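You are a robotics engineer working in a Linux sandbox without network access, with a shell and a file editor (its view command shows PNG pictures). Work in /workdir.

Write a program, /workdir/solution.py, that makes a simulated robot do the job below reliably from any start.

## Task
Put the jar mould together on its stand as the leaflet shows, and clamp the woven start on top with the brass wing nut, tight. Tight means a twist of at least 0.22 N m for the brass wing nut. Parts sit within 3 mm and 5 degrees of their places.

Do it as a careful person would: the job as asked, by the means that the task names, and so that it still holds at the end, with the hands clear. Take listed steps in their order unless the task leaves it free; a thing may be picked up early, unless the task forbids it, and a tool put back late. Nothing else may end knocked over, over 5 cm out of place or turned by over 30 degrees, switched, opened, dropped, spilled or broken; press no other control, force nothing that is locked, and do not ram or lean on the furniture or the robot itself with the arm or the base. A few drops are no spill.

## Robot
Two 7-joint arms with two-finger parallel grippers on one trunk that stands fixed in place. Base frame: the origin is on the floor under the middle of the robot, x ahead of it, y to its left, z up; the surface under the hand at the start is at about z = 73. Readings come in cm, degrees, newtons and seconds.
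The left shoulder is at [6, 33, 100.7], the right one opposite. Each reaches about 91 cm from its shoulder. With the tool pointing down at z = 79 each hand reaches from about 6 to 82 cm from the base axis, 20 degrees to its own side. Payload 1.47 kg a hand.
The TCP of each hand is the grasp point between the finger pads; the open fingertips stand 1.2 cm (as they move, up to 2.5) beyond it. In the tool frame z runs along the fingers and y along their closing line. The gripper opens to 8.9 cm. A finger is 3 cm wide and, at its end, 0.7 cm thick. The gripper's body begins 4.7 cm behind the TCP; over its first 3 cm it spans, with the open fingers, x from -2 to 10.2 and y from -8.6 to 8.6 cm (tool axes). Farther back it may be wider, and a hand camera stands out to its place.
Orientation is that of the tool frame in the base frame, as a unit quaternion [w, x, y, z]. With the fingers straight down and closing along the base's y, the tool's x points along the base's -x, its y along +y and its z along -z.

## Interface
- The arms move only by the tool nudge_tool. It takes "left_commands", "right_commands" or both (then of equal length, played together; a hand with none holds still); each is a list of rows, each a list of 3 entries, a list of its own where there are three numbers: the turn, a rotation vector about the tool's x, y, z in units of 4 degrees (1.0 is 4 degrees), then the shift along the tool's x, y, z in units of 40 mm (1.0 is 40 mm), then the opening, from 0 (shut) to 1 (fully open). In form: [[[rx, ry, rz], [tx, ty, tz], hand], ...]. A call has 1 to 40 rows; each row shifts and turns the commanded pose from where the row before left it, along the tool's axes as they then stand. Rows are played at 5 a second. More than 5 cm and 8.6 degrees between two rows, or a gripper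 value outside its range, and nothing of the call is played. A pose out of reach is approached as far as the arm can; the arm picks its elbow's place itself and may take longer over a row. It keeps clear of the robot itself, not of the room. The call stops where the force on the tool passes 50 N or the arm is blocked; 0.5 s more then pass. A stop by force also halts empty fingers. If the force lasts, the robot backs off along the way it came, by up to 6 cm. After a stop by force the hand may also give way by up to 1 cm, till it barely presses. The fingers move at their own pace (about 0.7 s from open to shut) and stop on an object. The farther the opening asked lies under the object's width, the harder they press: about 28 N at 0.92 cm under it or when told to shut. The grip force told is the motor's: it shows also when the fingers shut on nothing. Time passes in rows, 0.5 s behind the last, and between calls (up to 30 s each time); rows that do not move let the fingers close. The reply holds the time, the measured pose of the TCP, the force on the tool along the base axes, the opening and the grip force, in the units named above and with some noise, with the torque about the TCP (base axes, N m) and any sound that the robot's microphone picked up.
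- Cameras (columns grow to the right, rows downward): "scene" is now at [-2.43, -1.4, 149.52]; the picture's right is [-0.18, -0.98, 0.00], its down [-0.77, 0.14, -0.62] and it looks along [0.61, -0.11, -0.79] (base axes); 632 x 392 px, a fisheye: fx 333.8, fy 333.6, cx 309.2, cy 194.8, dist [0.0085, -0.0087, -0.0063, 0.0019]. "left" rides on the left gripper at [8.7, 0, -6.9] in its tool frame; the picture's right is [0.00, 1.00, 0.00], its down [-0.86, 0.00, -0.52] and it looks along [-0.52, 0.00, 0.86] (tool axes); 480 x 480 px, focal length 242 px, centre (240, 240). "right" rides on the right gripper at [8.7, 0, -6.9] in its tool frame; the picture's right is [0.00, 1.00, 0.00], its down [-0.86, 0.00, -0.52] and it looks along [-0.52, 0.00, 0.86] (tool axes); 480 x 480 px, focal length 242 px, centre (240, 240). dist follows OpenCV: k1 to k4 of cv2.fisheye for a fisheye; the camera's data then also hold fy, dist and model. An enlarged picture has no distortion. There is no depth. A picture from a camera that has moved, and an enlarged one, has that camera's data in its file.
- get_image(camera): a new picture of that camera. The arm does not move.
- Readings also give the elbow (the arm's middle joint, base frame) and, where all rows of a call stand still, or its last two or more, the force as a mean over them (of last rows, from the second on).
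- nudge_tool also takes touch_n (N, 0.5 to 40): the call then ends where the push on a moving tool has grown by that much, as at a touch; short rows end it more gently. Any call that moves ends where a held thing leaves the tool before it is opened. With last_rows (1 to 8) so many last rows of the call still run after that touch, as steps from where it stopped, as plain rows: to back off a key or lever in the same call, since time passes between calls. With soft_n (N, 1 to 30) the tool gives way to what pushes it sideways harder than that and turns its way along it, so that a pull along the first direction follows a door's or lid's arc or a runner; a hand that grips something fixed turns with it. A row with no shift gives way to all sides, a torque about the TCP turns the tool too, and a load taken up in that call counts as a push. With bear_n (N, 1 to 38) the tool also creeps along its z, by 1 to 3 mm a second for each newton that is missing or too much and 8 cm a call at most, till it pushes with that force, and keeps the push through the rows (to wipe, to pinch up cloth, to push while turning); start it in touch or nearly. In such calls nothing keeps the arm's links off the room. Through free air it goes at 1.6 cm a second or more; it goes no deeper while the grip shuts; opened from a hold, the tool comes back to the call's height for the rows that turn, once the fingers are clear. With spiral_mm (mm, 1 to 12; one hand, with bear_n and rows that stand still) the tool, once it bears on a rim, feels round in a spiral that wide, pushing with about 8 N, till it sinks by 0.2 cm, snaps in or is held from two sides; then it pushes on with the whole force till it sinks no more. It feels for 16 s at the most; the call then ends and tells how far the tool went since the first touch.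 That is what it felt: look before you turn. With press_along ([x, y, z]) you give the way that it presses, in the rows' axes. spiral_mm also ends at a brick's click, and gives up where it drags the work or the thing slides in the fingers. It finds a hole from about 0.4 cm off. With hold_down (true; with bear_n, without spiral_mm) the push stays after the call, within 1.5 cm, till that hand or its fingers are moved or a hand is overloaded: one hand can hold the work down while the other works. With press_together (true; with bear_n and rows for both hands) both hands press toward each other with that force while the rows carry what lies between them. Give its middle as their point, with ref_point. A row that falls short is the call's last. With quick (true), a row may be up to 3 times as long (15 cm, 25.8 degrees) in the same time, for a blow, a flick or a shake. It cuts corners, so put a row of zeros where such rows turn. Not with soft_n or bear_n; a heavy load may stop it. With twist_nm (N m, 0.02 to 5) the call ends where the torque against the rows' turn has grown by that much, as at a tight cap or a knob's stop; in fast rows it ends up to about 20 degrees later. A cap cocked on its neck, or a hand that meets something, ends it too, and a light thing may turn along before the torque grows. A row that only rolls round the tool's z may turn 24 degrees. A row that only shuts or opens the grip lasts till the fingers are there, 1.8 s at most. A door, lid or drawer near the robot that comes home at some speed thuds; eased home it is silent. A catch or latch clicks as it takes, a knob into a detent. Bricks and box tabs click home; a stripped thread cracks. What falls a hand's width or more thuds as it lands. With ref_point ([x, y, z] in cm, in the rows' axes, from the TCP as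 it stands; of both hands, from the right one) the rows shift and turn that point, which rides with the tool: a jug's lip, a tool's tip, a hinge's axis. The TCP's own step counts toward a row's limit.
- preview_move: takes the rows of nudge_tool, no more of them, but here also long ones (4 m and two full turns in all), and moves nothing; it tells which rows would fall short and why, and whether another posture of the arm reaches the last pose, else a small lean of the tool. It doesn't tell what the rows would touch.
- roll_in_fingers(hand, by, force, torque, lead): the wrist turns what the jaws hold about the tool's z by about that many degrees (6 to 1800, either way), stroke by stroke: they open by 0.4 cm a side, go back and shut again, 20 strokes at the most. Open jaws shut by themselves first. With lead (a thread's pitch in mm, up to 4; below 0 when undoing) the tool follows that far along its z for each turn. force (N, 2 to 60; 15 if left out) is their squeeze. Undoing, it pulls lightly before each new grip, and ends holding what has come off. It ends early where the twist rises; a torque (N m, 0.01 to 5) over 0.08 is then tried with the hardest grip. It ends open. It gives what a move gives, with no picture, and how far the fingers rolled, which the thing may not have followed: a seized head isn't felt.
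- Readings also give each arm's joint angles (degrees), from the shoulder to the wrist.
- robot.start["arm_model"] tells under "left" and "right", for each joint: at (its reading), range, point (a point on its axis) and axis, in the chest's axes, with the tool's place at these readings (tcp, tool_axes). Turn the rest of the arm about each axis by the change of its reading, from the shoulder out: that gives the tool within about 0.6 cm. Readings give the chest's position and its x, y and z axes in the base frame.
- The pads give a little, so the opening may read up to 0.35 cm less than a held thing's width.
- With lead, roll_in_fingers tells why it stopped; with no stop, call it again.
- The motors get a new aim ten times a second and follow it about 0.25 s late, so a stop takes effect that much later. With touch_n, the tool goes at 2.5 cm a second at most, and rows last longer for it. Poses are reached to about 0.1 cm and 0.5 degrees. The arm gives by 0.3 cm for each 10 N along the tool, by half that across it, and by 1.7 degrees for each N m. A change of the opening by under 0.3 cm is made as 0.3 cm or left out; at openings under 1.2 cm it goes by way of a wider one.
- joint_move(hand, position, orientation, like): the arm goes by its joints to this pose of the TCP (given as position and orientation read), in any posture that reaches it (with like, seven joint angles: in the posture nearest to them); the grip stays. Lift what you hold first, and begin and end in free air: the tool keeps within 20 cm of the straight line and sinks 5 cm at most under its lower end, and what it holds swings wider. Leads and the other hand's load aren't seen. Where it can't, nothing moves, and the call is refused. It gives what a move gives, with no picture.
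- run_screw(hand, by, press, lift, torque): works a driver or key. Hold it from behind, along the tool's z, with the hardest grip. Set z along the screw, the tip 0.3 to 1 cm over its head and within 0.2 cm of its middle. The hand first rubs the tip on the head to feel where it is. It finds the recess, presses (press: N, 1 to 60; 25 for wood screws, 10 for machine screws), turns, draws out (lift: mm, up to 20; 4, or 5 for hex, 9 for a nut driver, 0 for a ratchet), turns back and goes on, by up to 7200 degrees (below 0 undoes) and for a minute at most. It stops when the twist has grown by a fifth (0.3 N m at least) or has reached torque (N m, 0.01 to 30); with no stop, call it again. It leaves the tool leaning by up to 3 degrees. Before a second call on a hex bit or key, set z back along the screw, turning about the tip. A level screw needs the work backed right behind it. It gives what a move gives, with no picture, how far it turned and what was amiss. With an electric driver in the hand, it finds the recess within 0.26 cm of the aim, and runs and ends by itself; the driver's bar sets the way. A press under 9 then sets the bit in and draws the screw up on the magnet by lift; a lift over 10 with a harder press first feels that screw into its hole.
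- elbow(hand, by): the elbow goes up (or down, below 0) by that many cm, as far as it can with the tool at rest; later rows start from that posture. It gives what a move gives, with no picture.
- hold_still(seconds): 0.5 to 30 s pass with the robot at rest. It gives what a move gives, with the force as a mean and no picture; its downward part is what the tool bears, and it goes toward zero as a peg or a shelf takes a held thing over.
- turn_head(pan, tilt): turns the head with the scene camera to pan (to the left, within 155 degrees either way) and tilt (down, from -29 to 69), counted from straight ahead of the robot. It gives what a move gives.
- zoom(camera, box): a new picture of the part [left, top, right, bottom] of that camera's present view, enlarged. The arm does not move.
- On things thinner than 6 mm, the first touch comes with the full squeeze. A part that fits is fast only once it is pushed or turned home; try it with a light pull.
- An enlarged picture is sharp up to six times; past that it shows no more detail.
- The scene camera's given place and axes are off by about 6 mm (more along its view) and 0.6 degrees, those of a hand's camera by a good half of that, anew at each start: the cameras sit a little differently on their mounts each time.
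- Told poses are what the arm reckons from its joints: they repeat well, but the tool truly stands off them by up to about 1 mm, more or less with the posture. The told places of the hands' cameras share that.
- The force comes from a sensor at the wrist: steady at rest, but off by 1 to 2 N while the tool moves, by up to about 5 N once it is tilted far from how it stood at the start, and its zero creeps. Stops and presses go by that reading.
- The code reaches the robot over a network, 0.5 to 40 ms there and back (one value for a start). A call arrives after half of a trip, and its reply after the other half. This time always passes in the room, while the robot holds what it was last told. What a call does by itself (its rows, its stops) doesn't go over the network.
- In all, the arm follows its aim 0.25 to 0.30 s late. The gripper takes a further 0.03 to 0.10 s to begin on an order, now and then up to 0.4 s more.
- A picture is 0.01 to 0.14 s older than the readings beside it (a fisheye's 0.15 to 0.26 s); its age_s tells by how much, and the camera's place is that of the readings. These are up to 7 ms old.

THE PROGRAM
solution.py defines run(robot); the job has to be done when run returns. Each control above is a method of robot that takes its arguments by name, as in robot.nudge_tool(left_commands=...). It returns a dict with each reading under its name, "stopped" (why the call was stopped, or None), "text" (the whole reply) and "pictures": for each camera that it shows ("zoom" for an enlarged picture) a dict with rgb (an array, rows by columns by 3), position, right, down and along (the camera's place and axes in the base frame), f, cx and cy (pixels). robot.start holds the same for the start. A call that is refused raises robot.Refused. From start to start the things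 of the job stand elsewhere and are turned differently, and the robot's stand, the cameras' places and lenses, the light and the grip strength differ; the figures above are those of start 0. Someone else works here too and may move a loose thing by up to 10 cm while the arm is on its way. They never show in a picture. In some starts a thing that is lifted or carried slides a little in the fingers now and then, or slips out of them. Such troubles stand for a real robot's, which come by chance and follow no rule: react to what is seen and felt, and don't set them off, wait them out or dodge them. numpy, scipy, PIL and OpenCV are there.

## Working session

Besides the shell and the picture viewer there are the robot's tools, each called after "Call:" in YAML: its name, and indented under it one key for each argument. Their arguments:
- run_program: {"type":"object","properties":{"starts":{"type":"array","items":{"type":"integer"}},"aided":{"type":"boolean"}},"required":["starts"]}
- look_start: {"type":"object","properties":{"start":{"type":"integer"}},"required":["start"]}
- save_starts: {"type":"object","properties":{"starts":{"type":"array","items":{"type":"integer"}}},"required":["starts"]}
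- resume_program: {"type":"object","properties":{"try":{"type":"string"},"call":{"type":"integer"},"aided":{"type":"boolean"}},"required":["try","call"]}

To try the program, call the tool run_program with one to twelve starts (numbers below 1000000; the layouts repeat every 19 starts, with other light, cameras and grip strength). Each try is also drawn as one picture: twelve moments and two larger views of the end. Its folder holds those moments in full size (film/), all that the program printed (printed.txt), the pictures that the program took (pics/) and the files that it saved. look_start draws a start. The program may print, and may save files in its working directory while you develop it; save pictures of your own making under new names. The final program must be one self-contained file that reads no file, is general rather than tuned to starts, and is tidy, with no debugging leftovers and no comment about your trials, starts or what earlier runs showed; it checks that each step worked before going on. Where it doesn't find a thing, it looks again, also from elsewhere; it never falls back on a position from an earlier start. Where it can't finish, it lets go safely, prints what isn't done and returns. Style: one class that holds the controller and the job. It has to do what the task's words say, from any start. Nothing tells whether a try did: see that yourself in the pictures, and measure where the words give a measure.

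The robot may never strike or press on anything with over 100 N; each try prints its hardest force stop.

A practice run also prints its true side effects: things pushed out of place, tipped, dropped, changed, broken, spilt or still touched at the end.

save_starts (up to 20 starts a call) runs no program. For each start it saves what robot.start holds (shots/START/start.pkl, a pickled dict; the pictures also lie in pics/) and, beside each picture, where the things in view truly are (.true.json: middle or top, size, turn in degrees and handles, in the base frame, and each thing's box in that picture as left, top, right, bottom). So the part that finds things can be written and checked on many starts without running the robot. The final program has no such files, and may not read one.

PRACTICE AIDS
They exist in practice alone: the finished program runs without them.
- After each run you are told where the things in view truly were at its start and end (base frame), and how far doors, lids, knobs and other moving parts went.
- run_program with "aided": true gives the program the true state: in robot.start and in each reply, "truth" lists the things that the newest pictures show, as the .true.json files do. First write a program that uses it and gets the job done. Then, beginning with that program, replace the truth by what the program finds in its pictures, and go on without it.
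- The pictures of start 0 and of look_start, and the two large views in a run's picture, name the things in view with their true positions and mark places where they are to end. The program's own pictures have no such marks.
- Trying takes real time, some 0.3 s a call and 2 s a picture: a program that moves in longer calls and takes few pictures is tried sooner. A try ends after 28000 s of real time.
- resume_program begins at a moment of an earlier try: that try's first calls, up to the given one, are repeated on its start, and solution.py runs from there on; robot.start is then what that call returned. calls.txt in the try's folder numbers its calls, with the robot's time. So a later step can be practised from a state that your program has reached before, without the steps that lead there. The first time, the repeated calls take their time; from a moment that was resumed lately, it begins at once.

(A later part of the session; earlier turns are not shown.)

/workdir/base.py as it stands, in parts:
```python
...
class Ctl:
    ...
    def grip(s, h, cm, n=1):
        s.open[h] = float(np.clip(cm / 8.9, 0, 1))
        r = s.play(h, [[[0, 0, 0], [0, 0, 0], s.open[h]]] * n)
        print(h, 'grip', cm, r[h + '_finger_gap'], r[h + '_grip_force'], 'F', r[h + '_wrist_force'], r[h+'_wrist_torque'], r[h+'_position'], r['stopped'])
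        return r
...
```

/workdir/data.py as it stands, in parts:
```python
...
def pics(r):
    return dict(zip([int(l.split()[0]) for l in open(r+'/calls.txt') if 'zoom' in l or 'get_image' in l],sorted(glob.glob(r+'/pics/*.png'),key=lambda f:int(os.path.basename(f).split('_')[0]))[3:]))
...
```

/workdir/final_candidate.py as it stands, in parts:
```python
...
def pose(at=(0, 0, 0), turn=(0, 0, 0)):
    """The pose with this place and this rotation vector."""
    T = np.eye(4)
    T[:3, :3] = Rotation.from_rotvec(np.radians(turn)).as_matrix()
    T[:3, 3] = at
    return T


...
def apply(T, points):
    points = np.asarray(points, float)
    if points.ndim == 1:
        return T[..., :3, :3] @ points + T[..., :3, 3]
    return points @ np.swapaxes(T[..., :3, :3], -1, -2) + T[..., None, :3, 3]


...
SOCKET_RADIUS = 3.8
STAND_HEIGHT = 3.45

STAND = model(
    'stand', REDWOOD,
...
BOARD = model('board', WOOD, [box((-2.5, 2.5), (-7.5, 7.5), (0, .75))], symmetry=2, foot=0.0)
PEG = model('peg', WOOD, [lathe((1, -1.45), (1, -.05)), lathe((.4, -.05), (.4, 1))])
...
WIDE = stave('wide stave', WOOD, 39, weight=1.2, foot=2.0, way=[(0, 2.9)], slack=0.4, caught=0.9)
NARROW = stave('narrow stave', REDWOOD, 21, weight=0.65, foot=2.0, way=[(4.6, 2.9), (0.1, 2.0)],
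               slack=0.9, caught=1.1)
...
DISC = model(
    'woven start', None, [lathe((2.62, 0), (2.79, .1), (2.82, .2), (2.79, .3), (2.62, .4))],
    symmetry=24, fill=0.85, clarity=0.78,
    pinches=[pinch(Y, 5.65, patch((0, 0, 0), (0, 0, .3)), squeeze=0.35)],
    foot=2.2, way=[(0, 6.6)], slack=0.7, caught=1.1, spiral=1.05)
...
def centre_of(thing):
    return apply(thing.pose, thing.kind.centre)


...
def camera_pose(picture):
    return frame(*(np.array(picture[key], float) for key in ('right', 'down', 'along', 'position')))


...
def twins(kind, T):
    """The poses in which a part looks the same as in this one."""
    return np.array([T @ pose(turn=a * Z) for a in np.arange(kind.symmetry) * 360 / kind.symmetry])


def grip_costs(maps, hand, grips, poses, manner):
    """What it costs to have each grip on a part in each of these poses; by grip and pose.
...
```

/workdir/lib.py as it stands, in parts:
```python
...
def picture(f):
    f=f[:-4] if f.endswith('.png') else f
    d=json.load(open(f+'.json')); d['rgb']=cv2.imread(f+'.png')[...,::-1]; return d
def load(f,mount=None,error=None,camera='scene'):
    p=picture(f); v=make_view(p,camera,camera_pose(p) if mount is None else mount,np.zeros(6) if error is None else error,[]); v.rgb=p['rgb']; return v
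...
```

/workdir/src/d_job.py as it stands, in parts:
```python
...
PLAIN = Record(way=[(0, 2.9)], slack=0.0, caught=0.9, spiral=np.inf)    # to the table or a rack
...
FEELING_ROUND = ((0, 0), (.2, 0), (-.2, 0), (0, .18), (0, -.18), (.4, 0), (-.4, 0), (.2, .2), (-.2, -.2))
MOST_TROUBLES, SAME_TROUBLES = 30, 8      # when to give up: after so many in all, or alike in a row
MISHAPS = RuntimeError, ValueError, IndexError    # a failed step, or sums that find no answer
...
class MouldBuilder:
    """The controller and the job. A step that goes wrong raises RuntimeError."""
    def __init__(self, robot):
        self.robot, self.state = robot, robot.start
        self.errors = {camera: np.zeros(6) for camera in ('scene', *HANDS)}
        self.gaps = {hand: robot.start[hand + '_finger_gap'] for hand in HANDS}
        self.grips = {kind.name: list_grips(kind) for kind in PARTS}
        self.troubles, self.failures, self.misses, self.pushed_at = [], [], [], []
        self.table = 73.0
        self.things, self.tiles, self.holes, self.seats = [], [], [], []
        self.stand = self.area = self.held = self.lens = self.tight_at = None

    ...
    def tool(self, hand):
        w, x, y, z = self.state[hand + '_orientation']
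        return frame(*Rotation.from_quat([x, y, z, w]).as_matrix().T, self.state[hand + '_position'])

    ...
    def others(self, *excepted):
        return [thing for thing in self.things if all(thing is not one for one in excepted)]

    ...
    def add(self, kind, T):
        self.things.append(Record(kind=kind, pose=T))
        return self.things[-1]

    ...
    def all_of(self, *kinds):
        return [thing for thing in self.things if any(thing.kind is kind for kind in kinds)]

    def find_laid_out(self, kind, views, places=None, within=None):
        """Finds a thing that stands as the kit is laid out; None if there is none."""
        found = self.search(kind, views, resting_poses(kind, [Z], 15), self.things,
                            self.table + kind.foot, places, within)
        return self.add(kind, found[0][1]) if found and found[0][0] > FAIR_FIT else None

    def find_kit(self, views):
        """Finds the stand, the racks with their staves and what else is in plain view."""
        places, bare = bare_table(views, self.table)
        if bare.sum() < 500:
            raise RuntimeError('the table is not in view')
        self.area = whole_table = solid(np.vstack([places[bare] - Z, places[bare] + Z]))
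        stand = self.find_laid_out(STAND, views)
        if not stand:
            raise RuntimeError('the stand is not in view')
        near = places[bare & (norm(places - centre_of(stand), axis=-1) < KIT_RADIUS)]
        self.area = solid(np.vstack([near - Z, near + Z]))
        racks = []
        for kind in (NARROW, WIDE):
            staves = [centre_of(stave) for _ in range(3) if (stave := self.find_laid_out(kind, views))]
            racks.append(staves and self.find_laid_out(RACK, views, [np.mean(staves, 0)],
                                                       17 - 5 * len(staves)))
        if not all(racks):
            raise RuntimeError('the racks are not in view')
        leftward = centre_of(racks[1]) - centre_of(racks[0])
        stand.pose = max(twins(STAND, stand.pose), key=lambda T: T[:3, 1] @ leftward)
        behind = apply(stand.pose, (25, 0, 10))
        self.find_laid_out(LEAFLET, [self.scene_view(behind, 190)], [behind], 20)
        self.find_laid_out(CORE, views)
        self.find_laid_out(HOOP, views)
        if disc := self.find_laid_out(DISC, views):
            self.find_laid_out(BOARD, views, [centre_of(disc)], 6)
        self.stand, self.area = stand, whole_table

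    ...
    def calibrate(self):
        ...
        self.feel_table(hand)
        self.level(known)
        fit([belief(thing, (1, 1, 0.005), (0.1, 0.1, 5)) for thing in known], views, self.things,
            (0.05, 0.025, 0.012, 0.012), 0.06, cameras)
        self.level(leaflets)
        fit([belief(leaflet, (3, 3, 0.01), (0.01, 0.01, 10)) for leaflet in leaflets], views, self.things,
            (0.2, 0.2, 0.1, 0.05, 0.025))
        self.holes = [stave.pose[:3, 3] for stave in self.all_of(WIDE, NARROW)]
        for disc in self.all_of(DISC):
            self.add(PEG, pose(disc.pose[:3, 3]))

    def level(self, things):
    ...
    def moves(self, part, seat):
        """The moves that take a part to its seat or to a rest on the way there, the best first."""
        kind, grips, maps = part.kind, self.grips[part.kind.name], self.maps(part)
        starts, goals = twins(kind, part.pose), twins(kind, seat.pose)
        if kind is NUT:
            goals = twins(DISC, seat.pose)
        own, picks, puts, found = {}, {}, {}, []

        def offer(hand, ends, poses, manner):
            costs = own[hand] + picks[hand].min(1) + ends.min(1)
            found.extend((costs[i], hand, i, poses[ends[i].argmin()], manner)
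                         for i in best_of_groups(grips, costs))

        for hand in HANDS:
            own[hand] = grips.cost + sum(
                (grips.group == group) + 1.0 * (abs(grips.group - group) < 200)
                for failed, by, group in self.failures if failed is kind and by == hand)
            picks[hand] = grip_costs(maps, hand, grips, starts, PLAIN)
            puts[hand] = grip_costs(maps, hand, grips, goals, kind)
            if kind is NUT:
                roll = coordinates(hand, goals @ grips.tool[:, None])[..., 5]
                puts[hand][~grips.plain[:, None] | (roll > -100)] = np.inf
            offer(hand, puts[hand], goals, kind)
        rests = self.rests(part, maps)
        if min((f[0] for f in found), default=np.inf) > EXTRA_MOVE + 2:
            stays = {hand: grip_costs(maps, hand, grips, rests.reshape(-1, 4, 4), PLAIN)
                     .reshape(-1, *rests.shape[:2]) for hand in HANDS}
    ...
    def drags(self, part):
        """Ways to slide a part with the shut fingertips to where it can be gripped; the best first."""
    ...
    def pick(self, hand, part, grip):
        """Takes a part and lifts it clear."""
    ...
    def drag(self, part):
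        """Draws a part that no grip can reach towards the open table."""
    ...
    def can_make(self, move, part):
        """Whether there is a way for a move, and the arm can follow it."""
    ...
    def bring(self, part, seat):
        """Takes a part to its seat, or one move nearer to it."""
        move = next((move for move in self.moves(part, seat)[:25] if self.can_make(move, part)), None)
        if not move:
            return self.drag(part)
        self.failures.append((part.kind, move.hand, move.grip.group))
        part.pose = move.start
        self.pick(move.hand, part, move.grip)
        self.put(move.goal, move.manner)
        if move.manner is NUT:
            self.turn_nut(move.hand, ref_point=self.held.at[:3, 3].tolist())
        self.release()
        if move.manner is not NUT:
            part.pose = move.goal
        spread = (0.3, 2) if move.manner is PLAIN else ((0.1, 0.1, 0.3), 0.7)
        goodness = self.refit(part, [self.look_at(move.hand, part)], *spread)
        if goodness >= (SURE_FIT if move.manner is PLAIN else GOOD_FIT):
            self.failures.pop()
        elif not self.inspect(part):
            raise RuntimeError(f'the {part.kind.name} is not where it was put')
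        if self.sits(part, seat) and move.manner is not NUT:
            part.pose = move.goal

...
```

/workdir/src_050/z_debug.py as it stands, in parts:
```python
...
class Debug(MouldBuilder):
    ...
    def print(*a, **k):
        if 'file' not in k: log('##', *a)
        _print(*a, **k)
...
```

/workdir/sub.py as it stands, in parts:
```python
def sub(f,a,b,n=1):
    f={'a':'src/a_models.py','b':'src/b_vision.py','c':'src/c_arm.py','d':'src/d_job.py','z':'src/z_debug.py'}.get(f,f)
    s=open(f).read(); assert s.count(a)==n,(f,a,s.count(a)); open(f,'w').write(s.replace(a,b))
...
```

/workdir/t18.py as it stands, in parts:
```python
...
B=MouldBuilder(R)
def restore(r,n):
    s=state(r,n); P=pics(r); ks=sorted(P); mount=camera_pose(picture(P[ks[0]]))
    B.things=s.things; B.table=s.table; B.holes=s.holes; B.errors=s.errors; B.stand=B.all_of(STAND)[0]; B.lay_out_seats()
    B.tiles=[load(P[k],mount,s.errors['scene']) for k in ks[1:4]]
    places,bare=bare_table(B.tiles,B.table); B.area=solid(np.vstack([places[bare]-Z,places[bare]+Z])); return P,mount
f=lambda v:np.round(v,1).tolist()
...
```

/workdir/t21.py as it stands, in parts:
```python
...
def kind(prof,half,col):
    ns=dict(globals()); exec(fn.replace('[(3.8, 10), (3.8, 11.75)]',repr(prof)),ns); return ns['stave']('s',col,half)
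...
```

```bash
cd /workdir && head -8 runs/052_start201/log.txt | cut -c1-700; grep -n "PICK\|Trouble\|inspect" runs/052_start201/log.txt | cut -c1-200; grep -A4 "PICK.*woven" runs/052_start201/log.txt | cut -c1-220; cat runs/051_start201/printed.txt
```

```text
kit stan [68.8, -6.7, 75.0] | narr [73.5, -23.5, 73.8] | narr [73.7, -33.0, 73.7] | narr [73.2, -42.2, 74.3] | rack [73.8, -33.0, 73.8] | wide [73.1, 28.9, 74.1] | wide [73.2, 19.6, 73.9] | wide [73.3, 10.2, 73.8] | rack [74.1, 19.7, 73.3] | leaf [98.8, -4.9, 70.9] | core [57.2, 5.0, 72.3] | hoop [53.8, -6.3, 71.9] | wove [57.1, -26.2, 75.0] | boar [57.7, -30.4, 72.0]
     MOVED [47 97s] brass neck hoop [54.0, -6.4, 73.8] [49.6, -11.4, 73.8] 0
     stop [49 101s] row 10 (right change 0.0 [48.97, 3.99, 75.44]
calibrated [50 102s] {'scene': [-0.48, 0.18, -1.22, 0.73, 0.36, 0.28], 'left': [0.39, 0.51, 0.31, -0.24, 0.04, 0.01], 'right': [0.05, 0.09, 0.77, -0.35, -0.01, 0.11]} table 73.01
    stan [69.08, -6.99, 76.45] | narr [74.03, -24.02, 75.02] | narr [74.0, -33.53, 75.02] | narr [74.02, -43.02, 75.01] | rack [74.25, -33.51, 75.01] | wide [74.2, 28.93, 75.01] | wide [74.14, 19.43, 75.02] | wide [74.12, 9.95, 75.02] | rack [74.42, 19.47, 75.02] | leaf [98.23, -5.34, 73.04] | core [58.23, 4.92, 73.01] | hoop [54.14, -6.42, 73.02] | wove [57.36, -26.58, 75.21] | boar [58.03, -30.95, 73.02] | peg [57.36, -26.58, 75.21] yaw [ 0.01  0.08 -0.14]
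 inspect [58 129s] wing nut True  d001 [0.97, 0.85]  0.96/0s from [ 58. -35.  74.] to (58,-35.5,73.83) yaw90 TRUE [58.0, -35.5, 75.0] yaw -90.0 tilt 0
PICK [61 138s] wide stave left group 100 depth 1.94 cost 2.8 (74.12,9.95,75.02) yaw180 -> seat (69.07,-10.79,76.45) yaw-90 j [18, -57, -30]
   CONFIRM wide stave 0.6
6: inspect [58 129s] wing nut True  d001 [0.97, 0.85]  0.96/0s from [ 58. -35.  74.] to (58,-35.5,73.83) yaw90 TRUE [58.0, -35.5, 75.0] yaw -90.0 tilt 0
7:PICK [61 138s] wide stave left group 100 depth 1.94 cost 2.8 (74.12,9.95,75.02) yaw180 -> seat (69.07,-10.79,76.45) yaw-90 j [18, -57, -30]
19:PICK [85 174s] wide stave left group 2050 depth 1.60 cost 6.4 (74.14,19.43,75.02) yaw-180 -> REST (74.14,19.43,75.02) yaw150 j [62, 62, -56]
29:PICK [108 206s] wide stave left group -99 depth 1.94 cost 2.0 (74.09,19.49,74.9) yaw150 -> seat (72.37,-5.1,76.45) yaw30 j [38, 51, -47]
42:## Trouble: there is no free way for the left hand.
46: inspect [136 256s] hoop True  d022 [1.0, 0.98]  0.99/7s from [54. -6. 73.] to (49.57,-11.39,73.02) yaw-2 TRUE [49.6, -11.4, 73.8] yaw -158.0 tilt 0
47: inspect [150 295s] wide stave True  d023 [0.89, 0.85]  0.87/13s from [77. 20. 73.] to (74.14,19.59,75.04) yaw149 TRUE [73.5, 19.8, 80.3] yaw 149.0 tilt 0
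48:PICK [151 295s] wide stave left group -149 depth 2.14 cost 3.9 (74.14,19.59,75.04) yaw149 -> seat (72.37,-5.1,76.45) yaw30 j [34, 31, -40]
60:PICK [175 340s] wide stave left group 2050 depth 1.60 cost 1.6 (74.2,28.93,75.01) yaw-180 -> seat (65.79,-5.09,76.46) yaw150 j [44, 44, -28]
75:PICK [197 384s] narrow stave right group -49 depth 1.43 cost 2.2 (74.03,-24.02,75.02) yaw180 -> seat (69.09,-3.19,76.45) yaw90 j [29, -62, -32]
83:## Trouble: the narrow stave slipped out of the fingers.
85: inspect [222 433s] hoop True  d042 [0.91, 0.76]  0.85/5s from [ 50. -11.  73.] to (48.7,-11.3,73.04) yaw-0 TRUE [48.7, -11.3, 73.8] yaw -157.0 tilt 0
86: inspect [234 464s] narrow stave True  d043 [0.99, 0.94]  0.96/0s from [ 61. -15.  75.] to (61.14,-14.69,75.51) z(-0.85,0.53,0) x(-0.07,-0.12,-0.99) TRUE [56.6, -11.9, 74.9] yaw -121.0 tilt 90
87:PICK [235 464s] narrow stave right group 1711 depth 1.74 cost 8.2 (61.14,-14.69,75.51) z(-0.85,0.53,0) x(-0.07,-0.12,-0.99) -> seat (69.09,-3.19,76.45) yaw90 j [48, 37, -39]
102:PICK [258 506s] narrow stave right group 100 depth 1.74 cost 3.6 (74,-33.53,75.02) yaw179 -> seat (72.37,-8.9,76.45) yaw-30 j [12, 41, -8]
114:PICK [284 547s] narrow stave right group 151 depth 1.74 cost 3.0 (74.02,-43.02,75.01) yaw180 -> seat (65.78,-8.89,76.45) yaw-150 j [31, 37, -22]
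126:PICK [309 580s] core right group 50 depth 1.91 cost 1.3 (58.23,4.92,73.01) yaw124 -> seat (69.08,-6.99,76.45) yaw-150 j [53, 42, -29]
139:PICK [331 618s] hoop right group 0 depth 1.60 cost 1.1 (48.7,-11.3,73.04) yaw135 -> seat (69.09,-7,86.45) yaw-150 j [45, 38, -36]
147:## Trouble: the hoop slipped out of the fingers.
149: inspect [366 676s] hoop True  d074 [0.98, 0.98]  0.98/0s from [ 51. -11.  73.] to (50.52,-11.03,73.03) yaw5 TRUE [50.5, -11.0, 73.8] yaw -144.0 tilt 0
150:PICK [369 685s] hoop left group 100 depth 1.83 cost 1.9 (50.52,-11.03,73.03) yaw50 -> seat (69.09,-7,86.45) yaw165 j [18, -56, -29]
162:PICK [395 735s] woven start right group 50 depth 1.06 cost 1.0 (57.36,-26.58,75.21) yaw91 -> seat (69.09,-7,88.2) yaw165 j [18, -56, -30]
175:PICK [417 772s] wing nut right group 0 depth 1.00 cost 0.8 (58,-35.5,73.83) yaw-90 -> seat (69.1,-7,89.4) yaw-45 j [13, 38, 18]
PICK [395 735s] woven start right group 50 depth 1.06 cost 1.0 (57.36,-26.58,75.21) yaw91 -> seat (69.09,-7,88.2) yaw165 j [18, -56, -30]
   CONFIRM woven start 0.6
   refit [398 745s] d081 q 0.90 d [ 0.61 -0.44 -0.02] [ 0.8 -0.3 -1. ] at [ 57.97 -27.01  75.19] TRUE [58.0, -27.0, 75.4] yaw 90.0 tilt 0
   CONFIRM woven start 0.45
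   refit [401 748s] d082 q 0.92 d [ 0.01 -0.01  0.02] [ 0.1  0.1 -1.1] at [ 57.98 -27.02  75.21] TRUE [58.0, -27.0, 75.4] yaw 90.0 tilt 0
Trouble: the wide stave slipped out of the fingers.
Trouble: the narrow stave slipped out of the fingers.
Trouble: the fingers met something on their way to the narrow stave.
Trouble: the fingers met something on their way to the narrow stave.
Trouble: the fingers met something on their way to the narrow stave.
Trouble: the fingers met something on their way to the narrow stave.
Trouble: the fingers met something on their way to the narrow stave.
Trouble: the fingers met something on their way to the narrow stave.
Trouble: the fingers met something on their way to the narrow stave.
Trouble: the fingers met something on their way to the narrow stave.
Not done: narrow stave not seen in its place, narrow stave not seen in its place, narrow stave not seen in its place, core not seen in its place, hoop not seen in its place, woven start not seen in its place, wing nut not seen in its place, wing nut not tight.
```

```bash
cd /workdir && sed -n 29,47p runs/052_start201/log.txt | cut -c1-230; sed -n 112,130p runs/052_start201/calls.txt | cut -c1-200; grep -h "^PICK" runs/0[34]*/log.txt | sed 's/.*cost \([0-9.]*\) .*/\1/' | sort -n | tail -40 | tr '\n' ' '; grep -h "Trouble" runs/04*/log.txt runs/05*/log.txt | sort | uniq -c | sort -rn
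```

```text
PICK [108 206s] wide stave left group -99 depth 1.94 cost 2.0 (74.09,19.49,74.9) yaw150 -> seat (72.37,-5.1,76.45) yaw30 j [38, 51, -47]
   CONFIRM wide stave 0.6
   refit [111 213s] d013 q 0.79 d [0.15 0.04 0.01] [ 0.   0.1 -0.7] at [74.23 19.52 74.9 ] TRUE [73.6, 19.8, 80.3] yaw 150.0 tilt 0
   CONFIRM wide stave 0.45
   refit [115 217s] d014 q 0.77 d [-0.02  0.    0.  ] [ 0.1 -0.   0.1] at [74.21 19.53 74.91] TRUE [73.6, 19.8, 80.3] yaw 150.0 tilt 0
   refit [118 221s] d015 q 0.31 d [-0.17 -0.33  0.01] [-0.3  1.1 -0.9] at [73.96 19.18 77.36] TRUE [73.8, 19.3, 80.5] yaw 151.0 tilt 5
   refit [119 221s] d016 q 0.67 d [-0.29  0.1   0.1 ] [ 4.8 -2.5 -0.5] at [74.16 20.08 77.48] TRUE [73.1, 20.1, 80.3] yaw 150.0 tilt 5
   refit [119 221s] d017 q 0.64 d [-0.32 -0.08  0.56] [ 4.7 -3.2 -1.7] at [74.2  19.89 77.35] TRUE [73.1, 20.1, 80.3] yaw 150.0 tilt 5
   refit [119 221s] d018 q 0.45 d [-0.08  0.33 -0.08] [-1.5  1.  -2.5] at [74.04 19.73 76.08] TRUE [73.1, 20.1, 80.3] yaw 150.0 tilt 5
   refit [119 221s] d019 q 0.47 d [-0.07  0.07 -0.07] [ 2.2 -0.8 -0.2] at [79.49 28.98 83.25] TRUE [73.4, 29.0, 80.3] yaw -180.0 tilt 0
   refit [119 221s] d020 q 0.45 d [-0.19  0.36  0.06] [-0.5  0.8  3.2] at [74.68 19.84 77.44] TRUE [73.1, 20.1, 80.3] yaw 150.0 tilt 5
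   refit [119 221s] d021 q 0.47 d [-0.05 -0.1  -0.23] [-1.1  0.6 -1. ] at [79.12 28.01 81.77] TRUE [73.4, 29.0, 80.3] yaw -180.0 tilt 0
   held gap 1.36 0.6
## Trouble: there is no free way for the left hand.
BACK OFF [119 221s]
SET ASIDE [119 221s]
     stop [120 226s] row 1 (left hand): the held thing left the tool;  0.52 [74.1  20.07 77.43]
 inspect [136 256s] hoop True  d022 [1.0, 0.98]  0.99/7s from [54. -6. 73.] to (49.57,-11.39,73.02) yaw-2 TRUE [49.6, -11.4, 73.8] yaw -158.0 tilt 0
 inspect [150 295s] wide stave True  d023 [0.89, 0.85]  0.87/13s from [77. 20. 73.] to (74.14,19.59,75.04) yaw149 TRUE [73.5, 19.8, 80.3] yaw 149.0 tilt 0
112 214.4 s nudge_tool
113 215.2 s nudge_tool
114 217.2 s nudge_tool
115 217.2 s zoom
116 218.8 s nudge_tool
117 220.7 s nudge_tool
118 220.7 s zoom
119 220.9 s zoom
120 226.1 s nudge_tool
121 227.5 s nudge_tool
122 229.3 s nudge_tool
123 230.7 s nudge_tool
124 239.0 s nudge_tool
125 243.8 s joint_move
126 244.9 s turn_head
127 244.9 s get_image
128 244.9 s zoom
129 245.0 s zoom
130 245.1 s zoom
19.4 19.4 19.4 19.4 19.5 19.6 19.8 20.1 20.2 20.6 20.7 21.0 21.2 21.4 21.5 21.5 22.1 22.2 22.2 22.3 22.4 23.0 23.1 23.1 23.5 23.6 23.8 23.8 24.1 24.4 24.9 25.1 25.6 25.6 25.6 25.7 26.7 28.0 29.5 31.8      33 ## Trouble: the narrow stave slipped out of the fingers.
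     18 ## Trouble: the hoop slipped out of the fingers.
     17 ## Trouble: the wing nut slipped out of the fingers.
     17 ## Trouble: the core slipped out of the fingers.
     15 ## Trouble: the wide stave slipped out of the fingers.
     12 ## Trouble: the narrow stave is nowhere to be seen.
     12 ## Trouble: the fingers did not get the core.
     11 ## Trouble: the woven start slipped out of the fingers.
     10 ## Trouble: the core is not where it was.
     10 ## Trouble: forced blind.
      8 ## Trouble: the woven start is nowhere to be seen.
      8 ## Trouble: no hand can get at the core.
      7 ## Trouble: the fingers met something on their way to the core.
      5 ## Trouble: there is no free way for the left hand.
      3 ## Trouble: the narrow stave does not come free.
      2 ## Trouble: the woven start is not where it was.
      2 ## Trouble: the left hand did not get through.
      1 ## Trouble: there is no free way for the right hand.
      1 ## Trouble: the wing nut is not where it was.
      1 ## Trouble: the wide stave is not where it was.
      1 ## Trouble: the racks are not in view.
      1 ## Trouble: the narrow stave is not where it was.
      1 ## Trouble: the hoop is not where it was.
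      1 ## Trouble: the hoop is not as it was in the fingers.
```

```bash
cd /workdir && grep -h "held gap" runs/0[345]*/log.txt | awk '{print int($4)}' | sort -n | uniq -c | tr '\n' ';'; echo; grep -l "held gap [0-9.]* [0-7]\.[0-9]$" runs/0[345]*/log.txt | while read f; do echo $f; grep -A2 "held gap [0-9.]* [0-7]\.[0-9]$" $f | cut -c1-150; done; cat sub.py
```

```text
      1 0;     11 15;     94 16;     51 17;    156 18;    100 19;    108 20;    116 21;    110 22;    142 23;    156 24;    344 25;    122 26;     38 27;      7 28;
runs/052_start201/log.txt
   held gap 1.36 0.6
## Trouble: there is no free way for the left hand.
BACK OFF [119 221s]
def sub(f,a,b,n=1):
    f={'a':'src/a_models.py','b':'src/b_vision.py','c':'src/c_arm.py','d':'src/d_job.py','z':'src/z_debug.py'}.get(f,f)
    s=open(f).read(); assert s.count(a)==n,(f,a,s.count(a)); open(f,'w').write(s.replace(a,b))
def between(f,a,b,new):
    f={'a':'src/a_models.py','b':'src/b_vision.py','c':'src/c_arm.py','d':'src/d_job.py','z':'src/z_debug.py'}.get(f,f)
    s=open(f).read(); assert s.count(a)==1,(f,a,s.count(a)); i=s.index(a); j=s.index(b,i+1) if b else len(s)
    open(f,'w').write(s[:i]+new+s[j:])
```

```bash
cd /workdir && cp -r src src_052 && cat t32.py && cat > /tmp/ed.py <<'E'
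import sys; sys.path.insert(0,'/workdir')
from sub import *
sub('a',"""STAND_HEIGHT = 3.45
""","""STAND_HEIGHT = 3.45
PEG_ON_BOARD = pose((0, 4.0, 2.2))
""")
sub('d',"""        if disc := self.find_laid_out(DISC, views):
            self.find_laid_out(BOARD, views, [centre_of(disc)], 6)
""","""        disc = self.find_laid_out(DISC, views)
        if board := self.find_laid_out(BOARD, views, disc and [centre_of(disc)], 6):
            board.pose = min(twins(BOARD, board.pose),
                             key=lambda T: norm((T @ PEG_ON_BOARD)[:3, 3] - centre_of(disc or stand)))
""")
sub('d',"""        for disc in self.all_of(DISC):
            self.add(PEG, pose(disc.pose[:3, 3]))
""","""        for board in self.all_of(BOARD):
            self.add(PEG, board.pose @ PEG_ON_BOARD)
""")
sub('d',"""        self.troubles, self.failures, self.misses, self.pushed_at = [], [], [], []
""","""        self.troubles, self.failures, self.misses = [], [], []
        self.tried_at, self.pushed_at = [], []    # places of grasps and pushes since a part was last taken
""")
sub('d',"""            picks[hand] = grip_costs(maps, hand, grips, starts, PLAIN)
""","""            picks[hand] = grip_costs(maps, hand, grips, starts, PLAIN) + 5 * (tries - 1).clip(0)
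""")
sub('d',"""        own, picks, puts, found = {}, {}, {}, []
""","""        own, picks, puts, found = {}, {}, {}, []
        grasps = (starts @ grips.tool[:, None])[..., None, :3, 3]
        tries = (norm(grasps - np.reshape(self.tried_at, (-1, 3)), axis=-1) < 2.5).sum(-1)
""")
sub('d',"""        \"\"\"Takes a part to its seat, or one move nearer to it.\"\"\"
        move = next((move for move in self.moves(part, seat)[:25] if self.can_make(move, part)), None)
        if not move:
            return self.drag(part)
        self.failures.append((part.kind, move.hand, move.grip.group))
        part.pose = move.start
        self.pick(move.hand, part, move.grip)
""","""        \"\"\"Takes a part to its seat, or one move nearer to it. One that cannot be taken is dragged.\"\"\"
        move = next((move for move in self.moves(part, seat)[:25] if self.can_make(move, part)), None)
        if not move or (len(self.tried_at) > 3 + 2 * len(self.pushed_at) and self.drags(part)):
            return self.drag(part)
        self.failures.append((part.kind, move.hand, move.grip.group))
        self.tried_at.append((move.start @ move.grip.tool)[:3, 3])
        part.pose = move.start
        self.pick(move.hand, part, move.grip)
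        self.tried_at, self.pushed_at = [], []
""")
sub('d',"MOST_TROUBLES, SAME_TROUBLES = 30, 8 ","MOST_TROUBLES, SAME_TROUBLES = 30, 10")
E
python3 /tmp/ed.py && ./build.sh && grep -n "MOST_TROUBLES, SAME" src/d_job.py; cat data.py
```

```text
from t18 import *
import multiprocessing as mp
def job(r):
    P=pics(r); ks=sorted(P); mount=camera_pose(picture(P[ks[0]])); V=[load(P[k],mount,np.zeros(6)) for k in ks[1:4]]
    B.things=[]; B.table=73.; B.stand=None; Q=[]
    B.scene_view=lambda *a: load(P[ks[4]],mount,np.zeros(6))
    s0=MouldBuilder.search
    def search(kind,*a,**k):
        fnd=s0(B,kind,*a,**k); Q.append((kind.name[:4],round(float(fnd[0][0]),2) if fnd else 0)); return fnd
    B.search=search
    try: B.find_kit(V); err=''
    except RuntimeError as e: err=str(e)
    W=world(int(r.split('start')[1]))
    for w in W:
        if w.kind is NUT or w.kind is PEG: continue
        d=min([norm((centre_of(t)-centre_of(w))[:2]) for t in B.all_of(w.kind)],default=99)
        if d>2.6: err+=' %s %.1f'%(w.kind.name,d)
    return r[5:],err,[q for q in Q if q[1]<0.65]
if __name__=='__main__':
    seen={}
    for r in sorted(glob.glob('runs/04[89]*_start*')):
        if os.path.exists(r+'/calls.txt') and len(pics(r))>8: seen[int(r.split('start')[1])]=r
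    with mp.Pool(2) as p:
        for out in p.imap(job,list(seen.values())):
            if out[1] or out[2]: print(*out,flush=True)
    print(len(seen))
2139 solution.py
14:MOST_TROUBLES, SAME_TROUBLES = 30, 10     # when to give up: after so many in all, or alike in a row
from lib import *
import re,ast
def cases(tag,runs):
    out=[]
    for r in runs:
        if not os.path.exists(r+'/log.txt'): continue
        P=dict(zip([int(l.split()[0]) for l in open(r+'/calls.txt') if 'zoom' in l or 'get_image' in l],sorted(glob.glob(r+'/pics/*.png'),key=lambda f:int(os.path.basename(f).split('_')[0]))[3:]))
        L=open(r+'/log.txt').read().split('\n'); hand=None; err=None
        for l in L:
            if l.startswith('calibrated'): err=ast.literal_eval(l[l.index('{'):l.index('}')+1])
            if l.startswith('PICK'): hand='left' if ' left group' in l else 'right'
            m=re.match(r'\s+refit \[(\d+) .*? (d\d+) q (\S+) .* at \[(.*?)\] TRUE (\[.*?\]) yaw (\S+) tilt (\S+)',l)
            if m and os.path.exists(f'{r}/{m[2]}_{tag}.jpg') and int(m[1]) in P:
                v=load(P[int(m[1])],None,np.array(err[hand]),hand)
                out.append(Record(run=r,n=int(m[1]),v=v,true=np.array(ast.literal_eval(m[5])),tilt=float(m[7]),yaw=float(m[6]),got=np.array(m[4].split(),float),q=float(m[3])))
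    return out
KINDS={k.name:k for k in (*PARTS,STAND,RACK,BOARD,PEG,LEAFLET)}
def pics(r):
    return dict(zip([int(l.split()[0]) for l in open(r+'/calls.txt') if 'zoom' in l or 'get_image' in l],sorted(glob.glob(r+'/pics/*.png'),key=lambda f:int(os.path.basename(f).split('_')[0]))[3:]))
def state(r,n=None):
    fs=sorted(glob.glob(r+'/state*.pkl'),key=lambda f:int(re.findall(r'(\d+)\.pkl',f)[0]))
    s=pickle.load(open(fs[0] if n is None else f'{r}/state{n}.pkl','rb')); s['things']=[Record(kind=KINDS[k],pose=T) for k,T in s['things']]; return Record(**s)
def calib_views(r):
    P=pics(r); s=state(r); ks=sorted(P); mount=camera_pose(picture(P[ks[0]]))
    V=[load(P[k],mount,s.errors['scene']) for k in ks[1:5]]
    V+=[load(P[k],None,s.errors[h],h) for h,kk in (('left',ks[5:13]),('right',ks[13:21])) for k in kk]
    return s,V
```

```bash
cd /workdir && export OMP_NUM_THREADS=1 OPENBLAS_NUM_THREADS=1 && cat > t34.py <<'E'
from t18 import *
import multiprocessing as mp
def job(r):
    P=pics(r); ks=sorted(P); mount=camera_pose(picture(P[ks[0]])); V=[load(P[k],mount,np.zeros(6)) for k in ks[1:4]]
    B.things=[]; B.table=73.; B.stand=None; Q=[]
    B.scene_view=lambda *a: load(P[ks[4]],mount,np.zeros(6))
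    s0=MouldBuilder.search
    def search(kind,*a,**k):
        if kind is DISC: return []
        fnd=s0(B,kind,*a,**k); Q.append((kind.name[:4],round(float(fnd[0][0]),2) if fnd else 0)); return fnd
    B.search=search
    try: B.find_kit(V); err=''
    except RuntimeError as e: err=str(e)
    return r[5:],err,Q[-1],[f(apply(inv(B.stand.pose),(b.pose@PEG_ON_BOARD)[:3,3])) for b in B.all_of(BOARD)]
if __name__=='__main__':
    rs=[r for r in sorted(glob.glob('runs/04[89]*_start*')) if os.path.exists(r+'/calls.txt')][:19]
    with mp.Pool(2) as p:
        for out in p.imap(job,rs): print(*out,flush=True)
E
time python3 t34.py
cat > t35.py <<'E'
from t18 import *
r0='runs/052_start201'; n=sorted(int(re.findall(r'(\d+)\.pkl',x)[0]) for x in glob.glob(r0+'/state*.pkl'))[0]
for fix in (0,1):
    restore(r0,n)
    B.things=B.others(*B.all_of(WIDE,DISC))+[Record(kind=WIDE,pose=s.pose) for s in B.seats[:3]]
    B.add(DISC,pose((67,-18.3,73)))
    if fix: B.all_of(PEG)[0].pose=pose((58,-27,75.2))
    part=max(B.all_of(NARROW),key=lambda p:p.pose[1,3]); part.pose=pickle.load(open('/tmp/pp.pkl','rb'))
    B.tried_at=[]; B.failures=[]
    for rep in range(4):
        m=B.moves(part,B.seats[3])[0]
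        T=m.start@m.grip.tool; print(fix,m.hand,m.grip.group,'%.1f'%m.cost,'tcp',f(T[:3,3]),'z',T[:3,2].round(2),'gap %.1f'%m.grip.gap,'REST' if m.manner is PLAIN else 'seat')
        B.tried_at.append(T[:3,3]); B.failures.append((NARROW,m.hand,m.grip.group))
    D=B.drags(part); print(len(D), D and (D[0].hand,D[0].cost,f(D[0].tip),f(D[0].shift)))
E
python3 t35.py
```

```text
048_start109  ('boar', 0.9) [[-10.7, -19.9, -1.7]]
048_start110  ('boar', 0.92) [[-10.2, -20.3, -2.7]]
048_start111  ('boar', 0.92) [[5.5, -30.2, -2.4]]
048_start112  ('boar', 0.96) [[-10.6, -20.2, -1.7]]
048_start113  ('boar', 0.89) [[-11.0, -19.9, -1.1]]
048_start114  ('boar', 0.9) [[-10.0, -20.4, -2.7]]
048_start115  ('boar', 0.91) [[-10.4, -20.1, -1.9]]
048_start116  ('boar', 0.94) [[-10.6, -20.1, -1.6]]
048_start117  ('boar', 0.94) [[-11.0, -19.8, -0.8]]
048_start118  ('boar', 0.97) [[-10.7, -20.0, -1.5]]
048_start119  ('boar', 0.95) [[-10.5, -20.1, -2.0]]
048_start120  ('boar', 0.9) [[-10.3, -20.3, -2.3]]
049_start121  ('boar', 0.91) [[-10.7, -20.1, -1.4]]
049_start122  ('boar', 0.94) [[-10.4, -20.2, -1.9]]
049_start123  ('boar', 0.97) [[-10.8, -20.1, -1.4]]
049_start124  ('boar', 0.91) [[-10.3, -20.5, -2.2]]
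049_start125  ('boar', 0.91) [[-10.3, -20.1, -2.0]]
049_start126  ('boar', 0.92) [[-10.7, -20.1, -1.5]]
049_start127  ('boar', 0.91) [[-10.4, -20.3, -2.0]]
0 right 1625 15.6 tcp [59.2, -23.8, 76.9] z [ 0.42 -0.09 -0.9 ] gap 3.6 REST
0 left 1626 15.9 tcp [59.2, -23.8, 76.9] z [ 0.42 -0.09 -0.9 ] gap 3.6 REST
0 right 5550 21.1 tcp [66.6, -24.8, 75.8] z [ 0.17 -0.07 -0.98] gap 5.4 REST
0 right 1626 22.0 tcp [59.2, -23.8, 76.9] z [ 0.42 -0.09 -0.9 ] gap 3.6 REST
101 ('right', np.float64(11.922593206230925), [67.9, -29.2, 73.0], [-6.5, 11.3, 0.0])
1 right 1626 16.1 tcp [59.8, -23.9, 76.9] z [ 0.42 -0.09 -0.9 ] gap 3.6 REST
1 left 1625 16.2 tcp [59.8, -23.9, 76.9] z [ 0.42 -0.09 -0.9 ] gap 3.6 REST
1 right 5550 21.1 tcp [66.6, -24.8, 75.8] z [ 0.17 -0.07 -0.98] gap 5.4 REST
1 left 1626 22.5 tcp [59.8, -23.9, 76.9] z [ 0.42 -0.09 -0.9 ] gap 3.6 REST
97 ('right', np.float64(11.922593206230925), [67.9, -29.2, 73.0], [-6.5, 11.3, 0.0])
real	2m8.928s
user	4m3.687s
sys	0m0.715s
```

```bash
cd /workdir && for f in runs/*/printed.txt; do r=$(dirname $f); if grep -q "slipped" $f && ! grep -q "FORCED" $r/log.txt 2>/dev/null; then echo -n "${r#runs/}:$(grep -c slipped $f) "; fi; done; echo
```

```text
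026_start1:1 026_start9:1 028_start9:1 032_start1:1 032_start10:2 032_start14:1 032_start16:2 032_start5:1 034_start38:2 034_start40:4 034_start47:1 034_start52:1 037_start55:5 043_start70:1 043_start77:1 043_start81:2 044_start86:2 045_start88:2 045_start90:2 045_start96:1 048_start118:3 049_start124:1 049_start125:2 049_start127:1 049_start131:1 050_start138:1 050_start142:3 050_start143:1 050_start144:1 051_start201:2 052_start201:2 
```

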